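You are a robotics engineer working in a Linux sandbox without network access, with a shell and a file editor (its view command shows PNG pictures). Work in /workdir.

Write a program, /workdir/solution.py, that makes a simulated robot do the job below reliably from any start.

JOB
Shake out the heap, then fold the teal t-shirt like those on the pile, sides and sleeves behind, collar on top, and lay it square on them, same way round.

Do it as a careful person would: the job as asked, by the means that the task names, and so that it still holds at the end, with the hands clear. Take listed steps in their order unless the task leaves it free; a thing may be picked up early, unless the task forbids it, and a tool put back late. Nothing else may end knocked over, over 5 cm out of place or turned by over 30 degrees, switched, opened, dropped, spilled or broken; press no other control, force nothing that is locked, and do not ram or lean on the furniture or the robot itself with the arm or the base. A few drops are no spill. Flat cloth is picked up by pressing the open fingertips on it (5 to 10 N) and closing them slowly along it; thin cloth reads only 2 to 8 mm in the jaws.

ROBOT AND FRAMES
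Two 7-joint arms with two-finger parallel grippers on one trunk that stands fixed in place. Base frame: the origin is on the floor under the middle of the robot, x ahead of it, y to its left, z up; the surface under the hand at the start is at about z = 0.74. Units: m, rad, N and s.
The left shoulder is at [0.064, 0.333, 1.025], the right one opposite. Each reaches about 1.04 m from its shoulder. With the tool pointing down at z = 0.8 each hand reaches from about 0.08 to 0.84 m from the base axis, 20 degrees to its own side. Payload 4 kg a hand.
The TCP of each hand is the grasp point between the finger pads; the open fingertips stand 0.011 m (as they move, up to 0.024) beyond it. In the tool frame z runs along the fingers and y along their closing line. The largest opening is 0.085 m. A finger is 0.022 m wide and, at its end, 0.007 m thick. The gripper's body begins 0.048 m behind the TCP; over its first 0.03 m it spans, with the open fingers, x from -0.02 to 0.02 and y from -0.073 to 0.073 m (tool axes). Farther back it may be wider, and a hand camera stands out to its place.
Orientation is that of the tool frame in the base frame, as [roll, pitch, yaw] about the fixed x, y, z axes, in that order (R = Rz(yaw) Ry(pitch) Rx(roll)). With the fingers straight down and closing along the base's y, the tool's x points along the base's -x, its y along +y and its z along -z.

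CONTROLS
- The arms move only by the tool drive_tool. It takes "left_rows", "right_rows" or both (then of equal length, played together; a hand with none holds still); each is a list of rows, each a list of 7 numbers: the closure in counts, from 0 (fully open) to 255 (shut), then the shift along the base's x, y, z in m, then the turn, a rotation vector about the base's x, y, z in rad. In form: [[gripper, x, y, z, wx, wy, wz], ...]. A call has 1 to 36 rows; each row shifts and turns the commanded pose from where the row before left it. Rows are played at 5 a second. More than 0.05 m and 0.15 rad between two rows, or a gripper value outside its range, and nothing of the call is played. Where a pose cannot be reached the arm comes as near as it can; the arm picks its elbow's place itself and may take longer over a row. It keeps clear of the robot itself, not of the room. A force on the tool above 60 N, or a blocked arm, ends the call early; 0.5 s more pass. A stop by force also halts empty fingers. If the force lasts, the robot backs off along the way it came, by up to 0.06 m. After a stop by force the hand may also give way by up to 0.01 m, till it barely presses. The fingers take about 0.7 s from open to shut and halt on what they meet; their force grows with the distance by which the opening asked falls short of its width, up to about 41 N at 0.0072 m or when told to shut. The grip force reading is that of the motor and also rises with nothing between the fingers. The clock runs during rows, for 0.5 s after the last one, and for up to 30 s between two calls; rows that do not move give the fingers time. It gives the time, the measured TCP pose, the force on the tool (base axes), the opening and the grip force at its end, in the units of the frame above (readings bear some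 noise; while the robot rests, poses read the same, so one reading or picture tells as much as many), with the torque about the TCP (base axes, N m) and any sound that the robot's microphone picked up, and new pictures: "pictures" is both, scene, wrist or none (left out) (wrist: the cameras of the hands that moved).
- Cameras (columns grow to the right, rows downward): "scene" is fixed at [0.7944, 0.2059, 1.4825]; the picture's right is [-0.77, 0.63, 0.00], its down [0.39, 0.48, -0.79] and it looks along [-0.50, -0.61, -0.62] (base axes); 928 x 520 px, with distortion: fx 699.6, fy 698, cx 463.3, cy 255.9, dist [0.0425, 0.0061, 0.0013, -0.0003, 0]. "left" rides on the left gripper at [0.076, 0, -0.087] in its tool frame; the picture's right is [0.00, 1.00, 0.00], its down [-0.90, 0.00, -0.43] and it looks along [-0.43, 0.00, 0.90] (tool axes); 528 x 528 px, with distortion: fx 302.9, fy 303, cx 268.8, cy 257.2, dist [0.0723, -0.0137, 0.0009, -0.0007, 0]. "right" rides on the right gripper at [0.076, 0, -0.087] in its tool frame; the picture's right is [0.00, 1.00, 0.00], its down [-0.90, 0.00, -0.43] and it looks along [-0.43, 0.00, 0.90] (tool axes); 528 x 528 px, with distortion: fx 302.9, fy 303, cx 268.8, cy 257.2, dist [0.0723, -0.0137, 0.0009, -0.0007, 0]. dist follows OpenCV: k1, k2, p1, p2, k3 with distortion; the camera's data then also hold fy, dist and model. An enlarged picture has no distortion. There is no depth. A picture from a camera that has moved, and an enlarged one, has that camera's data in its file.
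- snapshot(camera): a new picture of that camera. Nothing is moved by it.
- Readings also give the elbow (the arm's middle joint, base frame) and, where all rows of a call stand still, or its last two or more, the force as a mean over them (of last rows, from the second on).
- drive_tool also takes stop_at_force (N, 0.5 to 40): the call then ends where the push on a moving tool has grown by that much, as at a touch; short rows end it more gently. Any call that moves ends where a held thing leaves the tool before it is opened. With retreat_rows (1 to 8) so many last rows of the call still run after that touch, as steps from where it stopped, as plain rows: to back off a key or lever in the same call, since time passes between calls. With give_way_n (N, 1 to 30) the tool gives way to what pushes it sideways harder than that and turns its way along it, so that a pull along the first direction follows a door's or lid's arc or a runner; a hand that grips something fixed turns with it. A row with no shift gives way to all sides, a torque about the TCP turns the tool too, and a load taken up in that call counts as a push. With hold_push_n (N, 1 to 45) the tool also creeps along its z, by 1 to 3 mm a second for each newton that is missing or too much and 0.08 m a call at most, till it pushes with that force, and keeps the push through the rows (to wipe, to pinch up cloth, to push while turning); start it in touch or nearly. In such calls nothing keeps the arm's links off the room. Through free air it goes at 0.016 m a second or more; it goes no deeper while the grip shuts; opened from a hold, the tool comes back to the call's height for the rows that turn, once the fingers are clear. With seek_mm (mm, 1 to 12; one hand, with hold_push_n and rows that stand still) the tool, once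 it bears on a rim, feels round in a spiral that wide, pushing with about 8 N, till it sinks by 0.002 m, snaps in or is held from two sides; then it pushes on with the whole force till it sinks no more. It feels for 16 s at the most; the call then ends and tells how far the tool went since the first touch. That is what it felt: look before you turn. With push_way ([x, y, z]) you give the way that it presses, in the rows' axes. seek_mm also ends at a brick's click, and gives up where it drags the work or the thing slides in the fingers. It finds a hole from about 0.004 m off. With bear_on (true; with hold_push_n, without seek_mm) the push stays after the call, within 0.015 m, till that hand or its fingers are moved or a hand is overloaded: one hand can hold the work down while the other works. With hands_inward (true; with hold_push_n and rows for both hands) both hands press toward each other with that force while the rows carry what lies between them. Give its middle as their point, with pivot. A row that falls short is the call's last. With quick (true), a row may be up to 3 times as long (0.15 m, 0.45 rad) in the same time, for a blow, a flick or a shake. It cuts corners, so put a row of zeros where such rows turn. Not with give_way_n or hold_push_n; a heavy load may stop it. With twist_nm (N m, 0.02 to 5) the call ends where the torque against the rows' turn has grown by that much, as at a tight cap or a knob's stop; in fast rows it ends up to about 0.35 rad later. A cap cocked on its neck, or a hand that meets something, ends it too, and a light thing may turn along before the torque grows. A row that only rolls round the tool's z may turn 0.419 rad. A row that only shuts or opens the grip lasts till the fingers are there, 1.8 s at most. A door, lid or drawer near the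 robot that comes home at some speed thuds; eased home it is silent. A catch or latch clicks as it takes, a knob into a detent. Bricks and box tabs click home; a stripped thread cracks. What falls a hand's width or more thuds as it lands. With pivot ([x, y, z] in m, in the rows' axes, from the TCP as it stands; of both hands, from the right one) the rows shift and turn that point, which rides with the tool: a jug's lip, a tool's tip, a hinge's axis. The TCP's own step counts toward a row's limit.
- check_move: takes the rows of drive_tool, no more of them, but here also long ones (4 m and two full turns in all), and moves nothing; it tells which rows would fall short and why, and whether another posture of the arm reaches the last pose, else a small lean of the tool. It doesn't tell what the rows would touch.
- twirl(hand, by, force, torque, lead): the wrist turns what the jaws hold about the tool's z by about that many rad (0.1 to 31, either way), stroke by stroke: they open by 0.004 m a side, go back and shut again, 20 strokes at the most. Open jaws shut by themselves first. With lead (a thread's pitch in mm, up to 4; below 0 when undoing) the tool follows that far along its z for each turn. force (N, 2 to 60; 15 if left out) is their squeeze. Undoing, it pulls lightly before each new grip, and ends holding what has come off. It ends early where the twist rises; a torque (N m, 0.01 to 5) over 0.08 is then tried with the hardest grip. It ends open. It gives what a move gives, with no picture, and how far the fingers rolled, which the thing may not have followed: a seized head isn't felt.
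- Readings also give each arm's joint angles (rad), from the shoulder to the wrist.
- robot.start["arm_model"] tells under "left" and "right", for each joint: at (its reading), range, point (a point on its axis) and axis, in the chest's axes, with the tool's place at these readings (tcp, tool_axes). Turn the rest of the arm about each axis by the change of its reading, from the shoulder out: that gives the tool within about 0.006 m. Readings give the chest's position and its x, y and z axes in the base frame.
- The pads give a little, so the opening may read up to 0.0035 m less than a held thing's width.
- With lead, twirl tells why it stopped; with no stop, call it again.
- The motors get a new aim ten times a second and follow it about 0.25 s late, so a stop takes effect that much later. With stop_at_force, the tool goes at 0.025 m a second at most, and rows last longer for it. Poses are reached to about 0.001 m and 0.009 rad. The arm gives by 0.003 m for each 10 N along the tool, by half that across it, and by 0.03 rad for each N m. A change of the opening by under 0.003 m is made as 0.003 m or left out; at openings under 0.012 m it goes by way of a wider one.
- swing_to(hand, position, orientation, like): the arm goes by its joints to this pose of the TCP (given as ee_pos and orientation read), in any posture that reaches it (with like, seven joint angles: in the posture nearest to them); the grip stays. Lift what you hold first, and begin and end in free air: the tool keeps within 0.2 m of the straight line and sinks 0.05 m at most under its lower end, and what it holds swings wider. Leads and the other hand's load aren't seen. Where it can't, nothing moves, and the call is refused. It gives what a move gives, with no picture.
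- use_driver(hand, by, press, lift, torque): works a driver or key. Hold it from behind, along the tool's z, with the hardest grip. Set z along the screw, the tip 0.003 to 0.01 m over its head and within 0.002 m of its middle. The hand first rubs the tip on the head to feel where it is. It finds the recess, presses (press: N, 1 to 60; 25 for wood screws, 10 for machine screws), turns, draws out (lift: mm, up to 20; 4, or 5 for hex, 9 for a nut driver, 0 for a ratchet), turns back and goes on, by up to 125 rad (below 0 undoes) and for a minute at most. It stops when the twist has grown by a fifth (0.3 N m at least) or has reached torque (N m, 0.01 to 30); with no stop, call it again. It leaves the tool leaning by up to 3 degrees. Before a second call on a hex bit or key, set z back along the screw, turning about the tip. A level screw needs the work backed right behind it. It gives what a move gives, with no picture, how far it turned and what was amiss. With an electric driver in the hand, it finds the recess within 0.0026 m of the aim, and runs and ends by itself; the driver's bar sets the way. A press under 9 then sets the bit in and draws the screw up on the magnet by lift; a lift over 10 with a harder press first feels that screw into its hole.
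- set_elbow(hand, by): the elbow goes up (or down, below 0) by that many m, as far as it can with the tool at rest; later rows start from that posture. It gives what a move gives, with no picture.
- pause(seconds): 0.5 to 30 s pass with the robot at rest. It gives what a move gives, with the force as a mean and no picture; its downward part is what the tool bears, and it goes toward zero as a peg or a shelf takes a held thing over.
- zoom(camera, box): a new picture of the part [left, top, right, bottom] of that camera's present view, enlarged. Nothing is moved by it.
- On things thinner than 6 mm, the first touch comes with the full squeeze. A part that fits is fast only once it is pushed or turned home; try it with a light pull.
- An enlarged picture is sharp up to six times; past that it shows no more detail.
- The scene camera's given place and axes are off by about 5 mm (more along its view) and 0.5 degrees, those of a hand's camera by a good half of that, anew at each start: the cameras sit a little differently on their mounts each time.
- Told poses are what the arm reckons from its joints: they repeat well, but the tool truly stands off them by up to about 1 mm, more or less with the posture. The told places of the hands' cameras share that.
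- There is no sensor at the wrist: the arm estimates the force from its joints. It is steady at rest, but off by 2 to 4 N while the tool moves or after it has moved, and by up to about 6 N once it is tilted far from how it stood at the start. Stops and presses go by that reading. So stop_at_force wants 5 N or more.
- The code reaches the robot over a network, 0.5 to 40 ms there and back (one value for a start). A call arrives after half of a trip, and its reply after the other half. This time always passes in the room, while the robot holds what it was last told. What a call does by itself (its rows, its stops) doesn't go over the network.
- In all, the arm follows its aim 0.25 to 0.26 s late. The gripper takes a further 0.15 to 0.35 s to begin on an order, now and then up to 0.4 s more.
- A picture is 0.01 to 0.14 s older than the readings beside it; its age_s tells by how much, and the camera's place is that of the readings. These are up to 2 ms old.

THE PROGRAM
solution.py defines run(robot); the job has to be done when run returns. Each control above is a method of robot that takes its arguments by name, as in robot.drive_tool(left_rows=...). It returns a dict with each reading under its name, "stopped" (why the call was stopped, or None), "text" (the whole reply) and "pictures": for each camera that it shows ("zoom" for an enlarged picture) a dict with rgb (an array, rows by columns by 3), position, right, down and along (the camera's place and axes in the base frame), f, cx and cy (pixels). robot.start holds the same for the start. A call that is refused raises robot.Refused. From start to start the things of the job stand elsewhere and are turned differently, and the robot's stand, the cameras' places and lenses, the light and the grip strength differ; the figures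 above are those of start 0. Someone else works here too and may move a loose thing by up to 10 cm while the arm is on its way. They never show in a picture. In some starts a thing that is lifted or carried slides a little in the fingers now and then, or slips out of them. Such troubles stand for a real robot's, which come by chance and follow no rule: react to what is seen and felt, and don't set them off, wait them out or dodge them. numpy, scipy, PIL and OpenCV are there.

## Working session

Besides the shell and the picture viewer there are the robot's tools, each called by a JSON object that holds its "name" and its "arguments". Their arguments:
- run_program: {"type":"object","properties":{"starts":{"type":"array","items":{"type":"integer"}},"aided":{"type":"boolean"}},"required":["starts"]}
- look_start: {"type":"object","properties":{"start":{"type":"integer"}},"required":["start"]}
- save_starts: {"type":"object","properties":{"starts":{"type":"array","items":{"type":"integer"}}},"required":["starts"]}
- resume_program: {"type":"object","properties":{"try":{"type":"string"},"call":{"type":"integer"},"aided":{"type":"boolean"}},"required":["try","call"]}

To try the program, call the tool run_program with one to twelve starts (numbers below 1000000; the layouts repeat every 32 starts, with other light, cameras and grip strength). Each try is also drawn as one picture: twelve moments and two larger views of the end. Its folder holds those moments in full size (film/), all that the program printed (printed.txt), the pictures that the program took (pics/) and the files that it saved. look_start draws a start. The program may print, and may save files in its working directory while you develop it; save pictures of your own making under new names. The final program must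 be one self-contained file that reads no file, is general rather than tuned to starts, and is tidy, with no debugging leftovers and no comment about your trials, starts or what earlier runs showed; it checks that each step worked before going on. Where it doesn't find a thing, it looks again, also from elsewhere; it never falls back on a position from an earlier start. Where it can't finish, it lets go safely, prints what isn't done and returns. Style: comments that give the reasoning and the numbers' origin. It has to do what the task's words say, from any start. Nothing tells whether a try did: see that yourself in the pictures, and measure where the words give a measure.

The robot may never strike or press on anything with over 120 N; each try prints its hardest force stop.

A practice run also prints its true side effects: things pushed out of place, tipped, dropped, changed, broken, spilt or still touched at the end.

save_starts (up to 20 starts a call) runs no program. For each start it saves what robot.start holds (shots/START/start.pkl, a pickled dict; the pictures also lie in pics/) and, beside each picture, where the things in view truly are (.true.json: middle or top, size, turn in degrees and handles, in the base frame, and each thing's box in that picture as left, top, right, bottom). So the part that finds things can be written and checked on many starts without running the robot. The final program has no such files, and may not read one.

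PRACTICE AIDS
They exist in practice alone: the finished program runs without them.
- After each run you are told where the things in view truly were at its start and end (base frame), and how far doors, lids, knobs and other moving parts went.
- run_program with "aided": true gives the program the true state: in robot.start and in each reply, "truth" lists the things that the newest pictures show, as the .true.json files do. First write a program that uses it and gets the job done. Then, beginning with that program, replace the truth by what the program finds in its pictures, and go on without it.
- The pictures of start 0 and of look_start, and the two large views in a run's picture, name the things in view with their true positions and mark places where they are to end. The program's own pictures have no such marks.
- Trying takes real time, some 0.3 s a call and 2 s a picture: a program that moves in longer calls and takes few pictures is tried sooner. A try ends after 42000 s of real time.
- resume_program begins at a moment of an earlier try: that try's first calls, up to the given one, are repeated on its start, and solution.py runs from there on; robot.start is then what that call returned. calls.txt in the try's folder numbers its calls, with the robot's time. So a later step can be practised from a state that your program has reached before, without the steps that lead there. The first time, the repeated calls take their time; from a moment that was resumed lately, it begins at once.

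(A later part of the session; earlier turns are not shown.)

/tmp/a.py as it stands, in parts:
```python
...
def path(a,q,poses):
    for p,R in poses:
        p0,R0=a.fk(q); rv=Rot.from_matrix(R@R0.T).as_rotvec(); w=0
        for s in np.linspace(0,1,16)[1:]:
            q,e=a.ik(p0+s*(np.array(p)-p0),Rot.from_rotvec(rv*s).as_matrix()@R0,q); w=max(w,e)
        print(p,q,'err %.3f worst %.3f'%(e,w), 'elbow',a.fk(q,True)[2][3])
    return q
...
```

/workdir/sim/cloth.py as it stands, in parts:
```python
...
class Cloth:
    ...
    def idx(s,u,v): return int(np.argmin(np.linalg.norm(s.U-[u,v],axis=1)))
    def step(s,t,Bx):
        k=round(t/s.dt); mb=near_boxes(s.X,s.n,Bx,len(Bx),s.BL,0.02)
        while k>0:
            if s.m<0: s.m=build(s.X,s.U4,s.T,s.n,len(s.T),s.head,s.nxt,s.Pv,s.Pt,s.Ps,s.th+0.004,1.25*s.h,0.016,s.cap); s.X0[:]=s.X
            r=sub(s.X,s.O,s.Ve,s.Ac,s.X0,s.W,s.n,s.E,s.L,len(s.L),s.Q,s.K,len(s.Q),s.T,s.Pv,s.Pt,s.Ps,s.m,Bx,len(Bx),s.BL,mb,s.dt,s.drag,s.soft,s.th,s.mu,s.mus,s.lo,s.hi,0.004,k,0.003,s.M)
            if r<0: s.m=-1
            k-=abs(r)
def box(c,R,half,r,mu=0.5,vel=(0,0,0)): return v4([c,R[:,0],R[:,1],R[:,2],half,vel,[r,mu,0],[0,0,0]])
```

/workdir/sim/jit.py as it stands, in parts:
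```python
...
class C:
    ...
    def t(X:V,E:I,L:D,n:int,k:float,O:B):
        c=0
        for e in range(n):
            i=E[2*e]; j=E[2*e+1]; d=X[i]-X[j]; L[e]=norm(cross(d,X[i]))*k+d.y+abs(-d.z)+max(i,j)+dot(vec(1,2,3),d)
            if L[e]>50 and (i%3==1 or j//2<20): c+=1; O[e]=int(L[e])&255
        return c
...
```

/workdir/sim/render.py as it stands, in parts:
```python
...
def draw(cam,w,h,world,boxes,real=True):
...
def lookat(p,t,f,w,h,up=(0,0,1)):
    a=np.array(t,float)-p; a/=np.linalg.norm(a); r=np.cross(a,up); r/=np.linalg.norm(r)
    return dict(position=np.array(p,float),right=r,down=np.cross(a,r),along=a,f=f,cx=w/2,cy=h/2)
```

View /workdir/v/a.png

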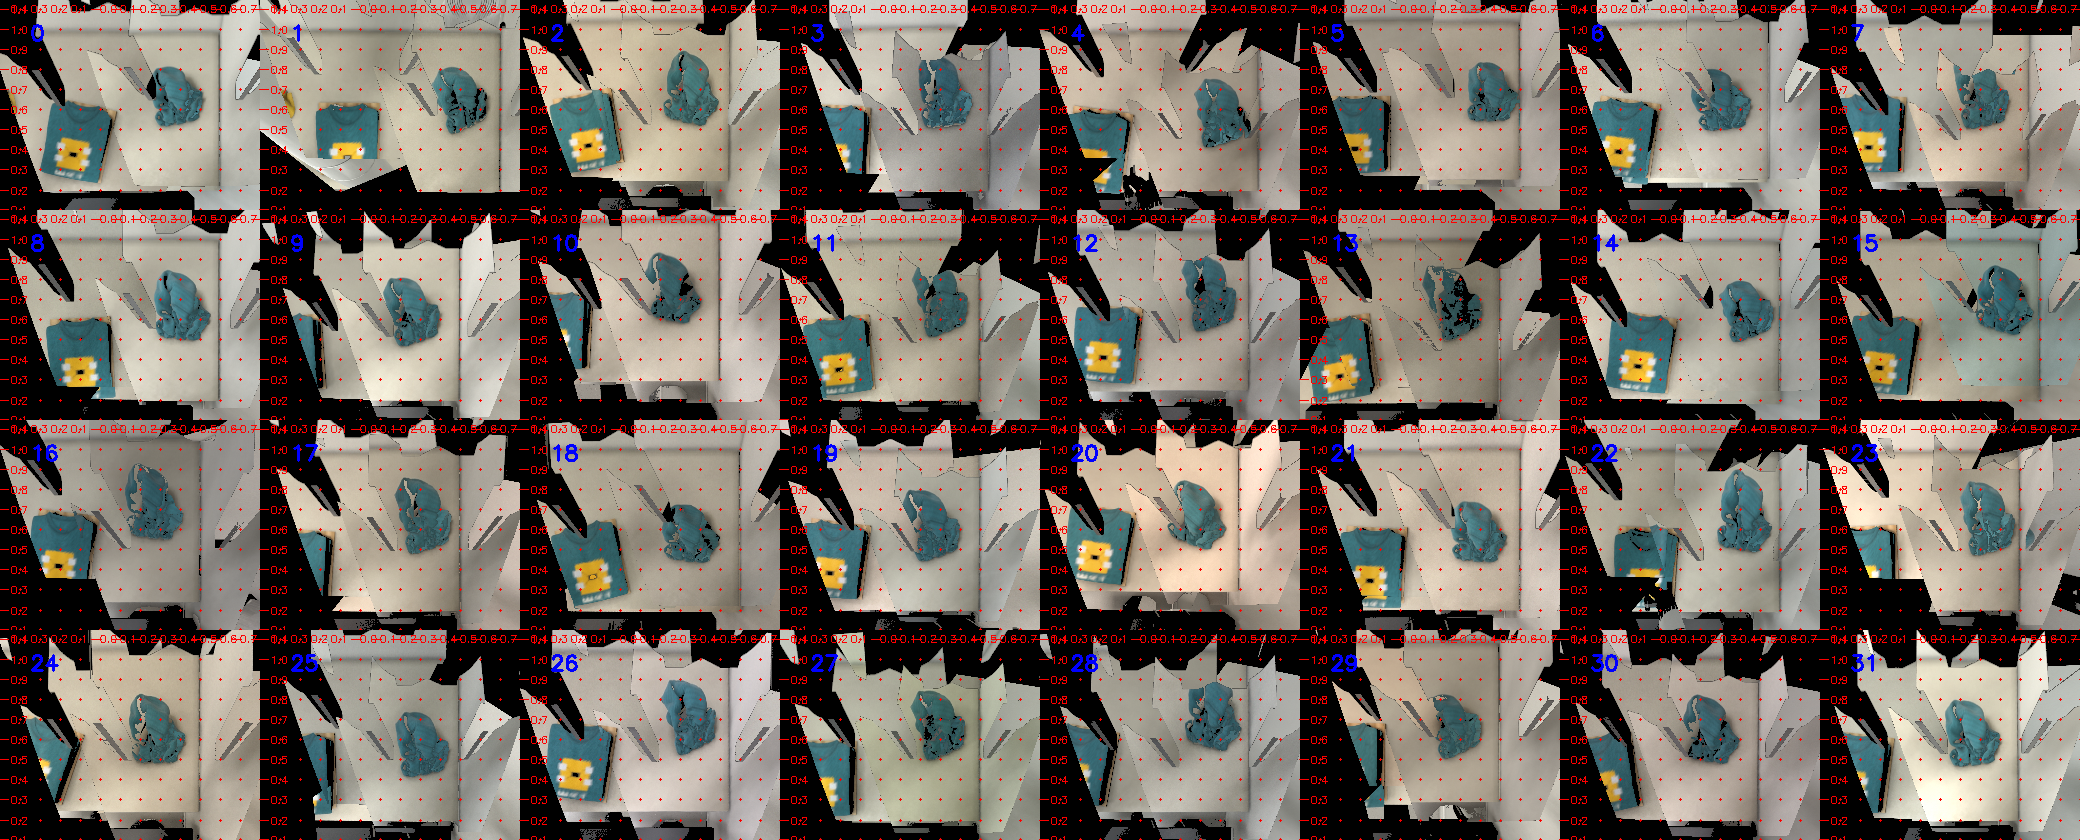

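```bash
cd /workdir/sim && cat > world.py <<'EOF'
import sys,os,json,pickle; sys.path[:0]=['/workdir/sim','/workdir/tools']
import numpy as np, cv2
from scipy.spatial.transform import Rotation as Rot
from cloth import *; import render
def rz(a): return Rot.from_euler('z',a).as_matrix()
def tipz(w): return 0.011+0.013*(1-(w/0.085)**2)
class Hand:
    def __init__(s,p):
        s.p=np.array(p,float); s.R=np.diag([1.,-1,-1]); s.w=0.085; s.aim=0.085; s.held=np.zeros(0,int); s.loc=None; s.drag=None; s.read=0.; s.shut=False
def folded(U):
    u,v=U.T.copy(); z=np.zeros(len(u)); m=abs(u)>.14; u[m]=np.sign(u[m])*(.28-abs(u[m])); z[m]-=.005
    m=v<.255; v[m]=.51-v[m]; z[m]=-.015-z[m]; return np.c_[v-.438,-u,z]
class World:
    def __init__(s,wall=-0.6,near=0.22,pile=(0.44,0.13,0.),**k):
        s.c=Cloth(**k); s.wall,s.near,s.back=wall,near,near+0.8; s.pile=np.array(pile,float); s.c.lo=[-9,wall+.002,.7415]; s.c.hi=[s.back-.002,9,9]
        s.H={'left':Hand([.4,.4,1.6]),'right':Hand([.4,-.4,1.6])}; s.t=0; s.calm=0; s.film=[]; s.arms=lambda:[]; s.one_layer=False
    def support(s,p):
        l=rz(-s.pile[2])[:2,:2]@(p[:2]-s.pile[:2]); return 0.783 if abs(l[0])<.18 and abs(l[1])<.143 else 0.74
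    def meshes(s):
        c=s.c; X=folded(c.U)@rz(s.pile[2]).T+[*s.pile[:2],0.783]; T=c.T[c.tl>0]
        return [(c.X[:,:3],c.U,c.T,c.tl),(X,c.U,T,np.ones(len(T)))]
    def boxes(s):
        R=rz(s.pile[2]); L=[(np.r_[s.pile[:2],.743]+R@[.005,-.008,0],R,[.185,.15,.003],(215,170,120)),(np.r_[s.pile[:2],.756]+R@[-.012,-.006,0],R,[.165,.14,.011],render.TEAL)]
        L.append((np.array([.62,s.pile[1]+.43,.78]),rz(.5),[.08,.08,.04],(235,190,50)))
        for h in s.H.values():
            for g in(-1,1):
                L.append((h.p+h.R@[0,g*(h.w/2+.0035),tipz(h.w)-.02],h.R,[.011,.0035,.02],(50,50,50))); L.append((h.p+h.R@[0,g*(h.w/2+.016),tipz(h.w)-.062],h.R,[.014,.012,.024],(40,40,40)))
            L.append((h.p+h.R@[0,0,-.105],h.R,[.03,.04,.04],(35,35,35)))
        return L+s.arms()
    def colliders(s,vel):
        B=[box(np.r_[s.pile[:2],.74],rz(s.pile[2]),[.168,.131,.033],.013,s.c.mus),box([.62,s.pile[1]+.43,.76],np.eye(3),[.02,.02,.001],.09)]
        for n,h in s.H.items():
            tz=tipz(h.w); gap=(h.p+h.R[:,2]*tz)[2]-s.support(h.p); tz-=max(0,0.018-gap)+0.003
            for g in(-1,1): B.append(box(h.p+h.R@[0,g*(max(h.w,.008)/2+.005),tz-.03],h.R,[.009,.0025,.03],.0045,.4,vel[n]))
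            B.append(box(h.p+h.R@[0,0,-.14],h.R,[.015,.025,.075],.02,.3,vel[n]))
        return np.array(B)
    def attach(s,n,idx):
        h=s.H[n]; h.held=np.array(idx,int); h.loc=(s.c.X[h.held,:3]-h.p)@h.R; h.shut=True; h.w=h.aim=0.008
    def fingers(s,h,dt):
        c=s.c; L=(c.X[:,:3]-h.p)@h.R; tz=tipz(h.w)
        if h.aim>h.w+1e-4 and (not h.shut or h.aim>0.012):
            h.w=min(h.aim,h.w+0.12*dt); h.held=np.zeros(0,int); h.shut=False; h.drag=None
        elif h.aim<h.w-1e-4 and not h.shut:
            if h.drag is None:
                h.drag=[]
                for g in(-1,1):
                    tip=h.p+h.R@[0,g*(h.w/2+.003),tz]; d=c.X[:,:3]-tip; a=h.R[:,1]*[1,1,0]; a/=np.linalg.norm(a)+1e-9
                    m=(abs(d@a)<.003+c.h*.45)&(abs(d@[-a[1],a[0],0])<.009+c.h*.4)&(abs(d[:,2])<.03)&(tip[2]-s.support(tip)<.009)
                    h.drag.append((np.where(m)[0],-g*a))
            mid=(abs(L[:,0])<.011+c.h*.3)&(abs(L[:,1])<h.w/2+.001)&(L[:,2]<tz+.004)&(L[:,2]>-.05); c.Ve[mid&(c.W>0),2]+=np.where(c.X[mid&(c.W>0),2]-s.support(h.p)<.012,0.15,0)*any(len(i) for i,_ in h.drag)
            h.w=max(h.aim,h.w-0.1*dt); m=(abs(L[:,0])<.011+c.h*.3)&(abs(L[:,1])<max(h.w/2,.004)+.002)&(L[:,2]<tz-.001)&(L[:,2]>-.04)
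            if h.aim<.006 and h.w<=min(0.008+0.0004*m.sum()/c.layers,0.03):
                h.shut=True; h.drag=None
                if m.sum()>=2: h.held=np.where(m)[0]; h.loc=L[m]; h.read=float(np.clip(np.ceil(m.sum()/c.layers/5)*0.0024,0.0024,0.02))
                else: h.read=0.
        else: h.drag=None
    def tick(s,poses,dt=0.01):
        c=s.c; vel={n:(poses[n][0]-h.p)/dt if n in poses else np.zeros(3) for n,h in s.H.items()}; s.t+=dt
        awake=s.calm<0.6
        for n,h in s.H.items():
            mv=n in poses and (abs(vel[n]).max()>1e-4 or abs(poses[n][1]-h.R).max()>1e-5)
            if (mv or (abs(h.aim-h.w)>1e-4 and not(h.shut and h.aim<.012))) and (len(h.held) or (abs(c.X[:,:3]-(h.p-.03*h.R[:,2]))<.075).all(1).any()): awake=True; s.calm=min(s.calm,0.3 if not len(h.held) else 0)
        if awake: B=s.colliders(vel)
        c.W[:]=1
        for n,h in s.H.items():
            if n in poses: h.p,h.R=poses[n]
            if abs(h.aim-h.w)>1e-4: s.fingers(h,dt)
            else: h.drag=None
            if len(h.held): c.W[h.held]=0; c.Ve[h.held,:3]=(h.p+h.loc@h.R.T-c.X[h.held,:3])/dt
            for i,a in h.drag or[]: c.W[i]=0; c.Ve[i,:3]=a*0.05
        if awake: c.step(dt,B); s.calm=s.calm+dt if c.M[0]<0.006 else 0
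    def view(s,kind='top',n=330,txt=''):
        cam={'top':render.lookat([.58,s.wall+.48,4.7],[.58,s.wall+.48,.74],n*3.96/1.05,n,n,(1,0,0)),'side':render.lookat([1.9,s.wall-.7,1.9],[.55,s.wall+.4,1.0],n*1.75,n,n),
             'back':render.lookat([-1.2,s.wall+.9,1.9],[.55,s.wall+.4,1.0],n*1.75,n,n)}[kind]
        im=render.draw(cam,n,n,s,s.boxes(),False); cv2.putText(im,f'{s.t:.0f} {txt}',(3,12),0,.42,(255,40,40),1); return im
    def shot(s,kind='top',txt=''): s.film.append(s.view(kind,txt=txt))
    def save(s,path='/workdir/v/a.png',per=6): sheet(s.film,path,per)
    # idealised helpers for physics studies
    def place(s,x,y,yaw,face=1):
        c=s.c; c.X[:,:3]=np.c_[c.U[:,1]-.31,-c.U[:,0]*face,.7418+(c.side*face+c.layers-1)*c.th/2]@rz(yaw).T+[x,y,0]; c.Ve[:]=0; c.m=-1; s.calm=0
        c.X[:,2]+=np.array([s.support(p)>.75 for p in c.X]).any()*.048
    def at(s,u,v): return s.c.X[s.c.idx(u,v),:3].copy()
    def go(s,T=None,v=0.25,**to):
        """to: hand=(pos, R or None)"""
        to={n:(t if isinstance(t,tuple) else(t,None)) for n,t in to.items()}; A={n:(s.H[n].p.copy(),s.H[n].R.copy()) for n in to}
        if T is None: T=max([np.linalg.norm(t[0]-A[n][0])/v for n,t in to.items()]+[.1])
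        N=max(1,round(T/.01)); rv={n:np.zeros(3) if t[1] is None else Rot.from_matrix(t[1]@A[n][1].T).as_rotvec() for n,t in to.items()}
        for k in range(1,N+1): s.tick({n:(A[n][0]+(np.array(t[0])-A[n][0])*k/N,Rot.from_rotvec(rv[n]*k/N).as_matrix()@A[n][1]) for n,t in to.items()})
    def pinch(s,w=0.05,**to):
        """to: hand=(xy, closing azimuth in deg)"""
        for n,(p,a) in to.items(): h=s.H[n]; h.w=h.aim=w; h.shut=False; h.held=np.zeros(0,int); h.R=down(a); h.p=np.r_[p[:2],max(.8,s.c.X[np.linalg.norm(s.c.X[:,:2]-p[:2],axis=1)<.05,2].max(initial=0)+.03)]
        s.go(**{n:np.r_[s.H[n].p[:2],s.support(s.H[n].p)+tipz(w)+.002] for n in to})
        for n in to: s.H[n].aim=0
        for k in range(int(w/.001)+3): s.tick({n:(np.r_[s.H[n].p[:2],s.support(s.H[n].p)+tipz(s.H[n].w)+.002],s.H[n].R) for n in to})
    def free(s,*names,w=0.04):
        for n in names: s.H[n].aim=w
        s.go(.4); s.go(**{n:s.H[n].p+[0,0,.1] for n in names})
        for n in names: s.H[n].p=np.array([0,0,9.])
        s.go(.4)
def down(a): return rz(np.radians(a-90))@np.diag([1.,-1,-1])
def sheet(L,path='/workdir/v/a.png',per=6):
    L=list(L)+[0*L[0]]*(-len(L)%per); cv2.imwrite(path,np.vstack([np.hstack(L[i:i+per]) for i in range(0,len(L),per)])[:,:,::-1])
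EOF
cat > t1.py <<'EOF'
from world import *
from multiprocessing import Pool
A=np.array
def job(a):
    kind,c=a; w=World(wall=-0.8,pile=(.44,.6,0),c=c); w.place(.58,-.3,0,1)
    pts={'sh':[(-.2,.555),(.2,.555)],'hem':[(-.21,.02),(.21,.02)],'side':[(.21,.02),(.32,.46)],'side2':[(.21,.02),(.2,.555)]}[kind]
    if kind.startswith('side'): w.place(.58,-.3,-np.pi/2,1)
    P=sorted([w.at(*p) for p in pts],key=lambda p:-p[1]); d=np.linalg.norm(P[0]-P[1])
    w.pinch(left=(P[0],0),right=(P[1],0)); dz=0.11*(kind=='side'); d=np.sqrt(d*d-dz*dz)-0.005
    both=lambda x,z,k=1:dict(left=A([x,-.3+d/2,z]),right=A([x,-.3-d/2,z+dz*k]))
    L={'sh':.57,'hem':.6,'side':.55,'side2':.55}[kind]
    w.go(**both(.6,1.1),v=.4); w.go(**both(.8,1.45),v=.4)
    for z in(1.57,1.43,1.57,1.45): w.go(.2,**both(.8,z))
    w.go(1); w.shot('side',f'{kind} {c}')
    w.go(**both(.8,.74+L)); w.go(**both(.8-L+.04,.78)); 
    if dz: w.go(left=w.H['left'].p,right=w.H['right'].p+[-.11,0,-.11])
    w.free('left','right'); w.shot()
    return w.film
with Pool(2) as p: R=p.map(job,[(k,c) for k in('sh','hem','side','side2') for c in(.014,.02,.028)])
sheet(sum(R,[]))
EOF
time python t1.py
```

```text
real	1m54.807s
user	3m33.118s
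sys	0m0.361s
```

View /workdir/v/a.png

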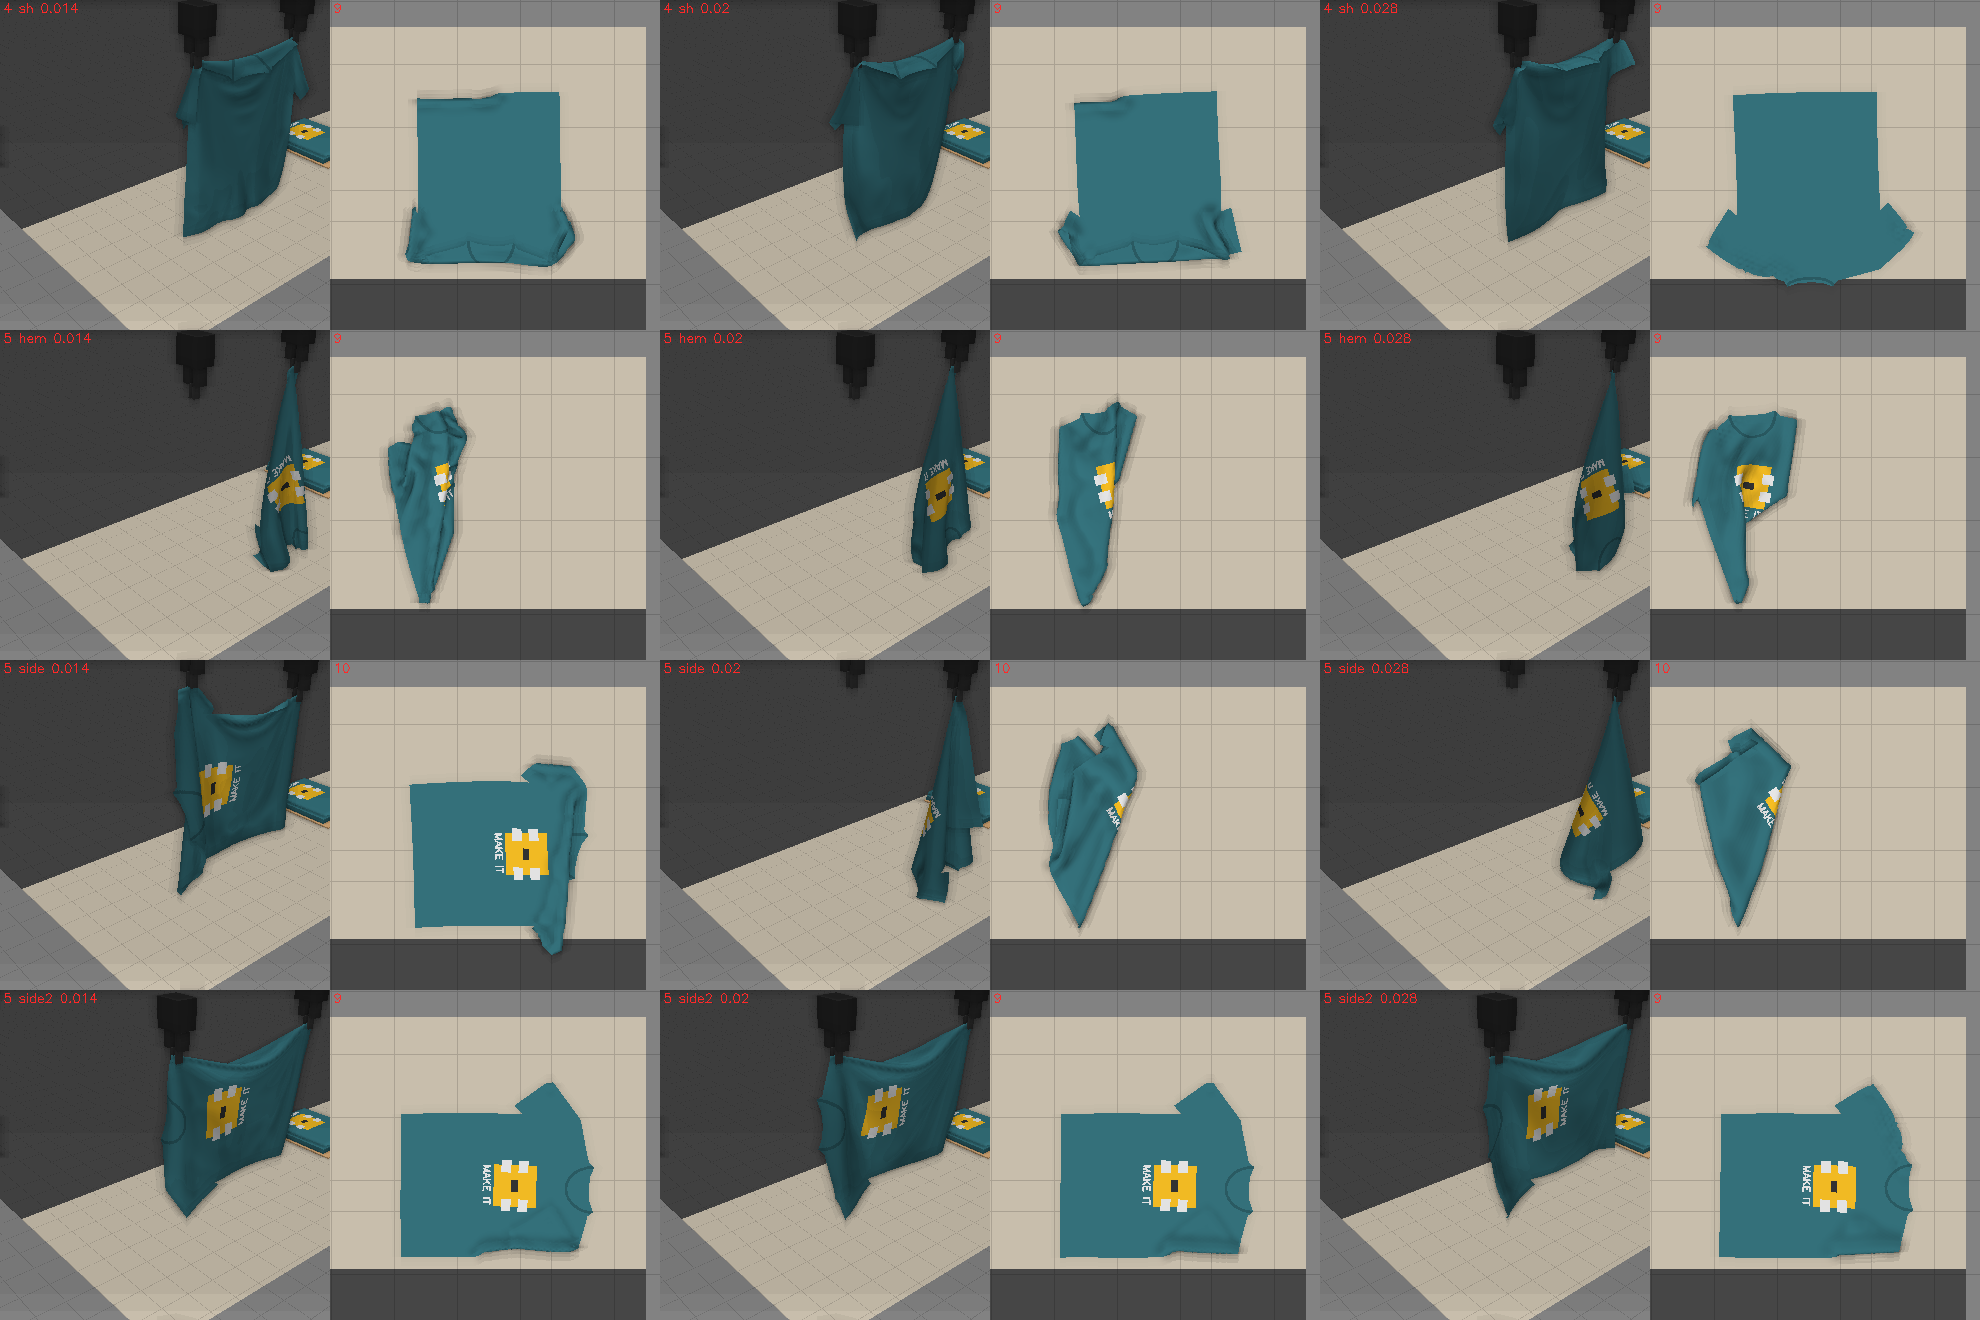

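```bash
cd /workdir/sim && python - <<'EOF'
s=open('world.py').read()
s=s.replace("""            tz=tipz(h.w); gap=(h.p+h.R[:,2]*tz)[2]-s.support(h.p); tz-=max(0,0.018-gap)+0.003
            for g in(-1,1): B.append(box(h.p+h.R@[0,g*(max(h.w,.008)/2+.005),tz-.03],h.R,[.009,.0025,.03],.0045,.4,vel[n]))""",
"""            for g in(-1,1):
                tz=tipz(h.w); gap=(h.p+h.R[:,2]*tz)[2]-s.support(h.p); bare=h.drag is not None and not len(h.drag[(g+1)//2][0]); tz-=-0.003 if bare else max(0,0.014-gap)+0.003
                B.append(box(h.p+h.R@[0,g*(max(h.w,.008)/2+.005),tz-.03],h.R,[.009,.0025,.03],.0045,.4,vel[n]))""")
s=s.replace("m=(abs(L[:,0])<.011+c.h*.3)&(abs(L[:,1])<max(h.w/2,.004)+.002)&(L[:,2]<tz-.001)&(L[:,2]>-.04)","m=(abs(L[:,0])<.011+c.h*.3)&(abs(L[:,1])<max(h.w/2,.004)+.002)&(L[:,2]<tz+.001)&(L[:,2]>-.04)")
open('world.py','w').write(s)
EOF
cat > t2.py <<'EOF'
from world import *
from multiprocessing import Pool
A=np.array
def job(a):
    seed,c=a; rng=np.random.default_rng(seed); w=World(wall=-0.55,pile=(.43,.2,0),c=c); w.place(.58,-.15,rng.uniform(0,6.3),1); w.c.X[:,:2]=w.c.X[:,:2]; w.c.lo[1]=-9; w.c.hi[0]=9
    def hold(n,uv):
        h=w.H[n]; h.p=w.at(*uv); h.R=down(rng.uniform(-90,90)); w.attach(n,np.where(np.linalg.norm(w.c.X[:,:3]-h.p,axis=1)+np.maximum(0,np.linalg.norm(w.c.U-uv,axis=1)-.03)<.014)[0])
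    hold('left',(.215,.015)); w.go(left=A([.6,.1,1.62]),v=.5); w.go(1.5); w.shot('side',f'{c}')
    hold('right',[(-.33,.465),(-.27,.51),(-.22,.555)][seed%3]); d=np.linalg.norm(w.c.U[w.H['left'].held].mean(0)-w.c.U[w.H['right'].held].mean(0))-.015
    both=lambda x,z:dict(left=A([x,-.44+d,z]),right=A([x,-.44,z]))
    w.go(**both(.72,1.35),v=.4); w.c.lo[1]=-.55
    for z in(1.47,1.33,1.47,1.35): w.go(.2,**both(.72,z))
    w.go(.5); w.shot('side'); w.go(**both(.74,1.2)); w.go(**both(.3,.83)); w.free('left','right'); w.shot()
    for uv,col in(((.222,.572),(255,0,0)),((.347,.47),(0,0,255)),((-.23,0),(0,255,0))):
        p=w.at(*uv); cv2.circle(w.film[-1],(int(165-(p[1]-w.wall-.48)*330/1.05),int(165-(p[0]-.58)*330/1.05)),3,col,-1)
    return w.film
with Pool(2) as p: R=p.map(job,[(k+6*i,c) for i,c in enumerate((.018,.026)) for k in range(6)])
sheet(sum(R,[]))
EOF
time python t2.py
```

```text
real	2m1.816s
user	3m41.493s
sys	0m0.314s
```

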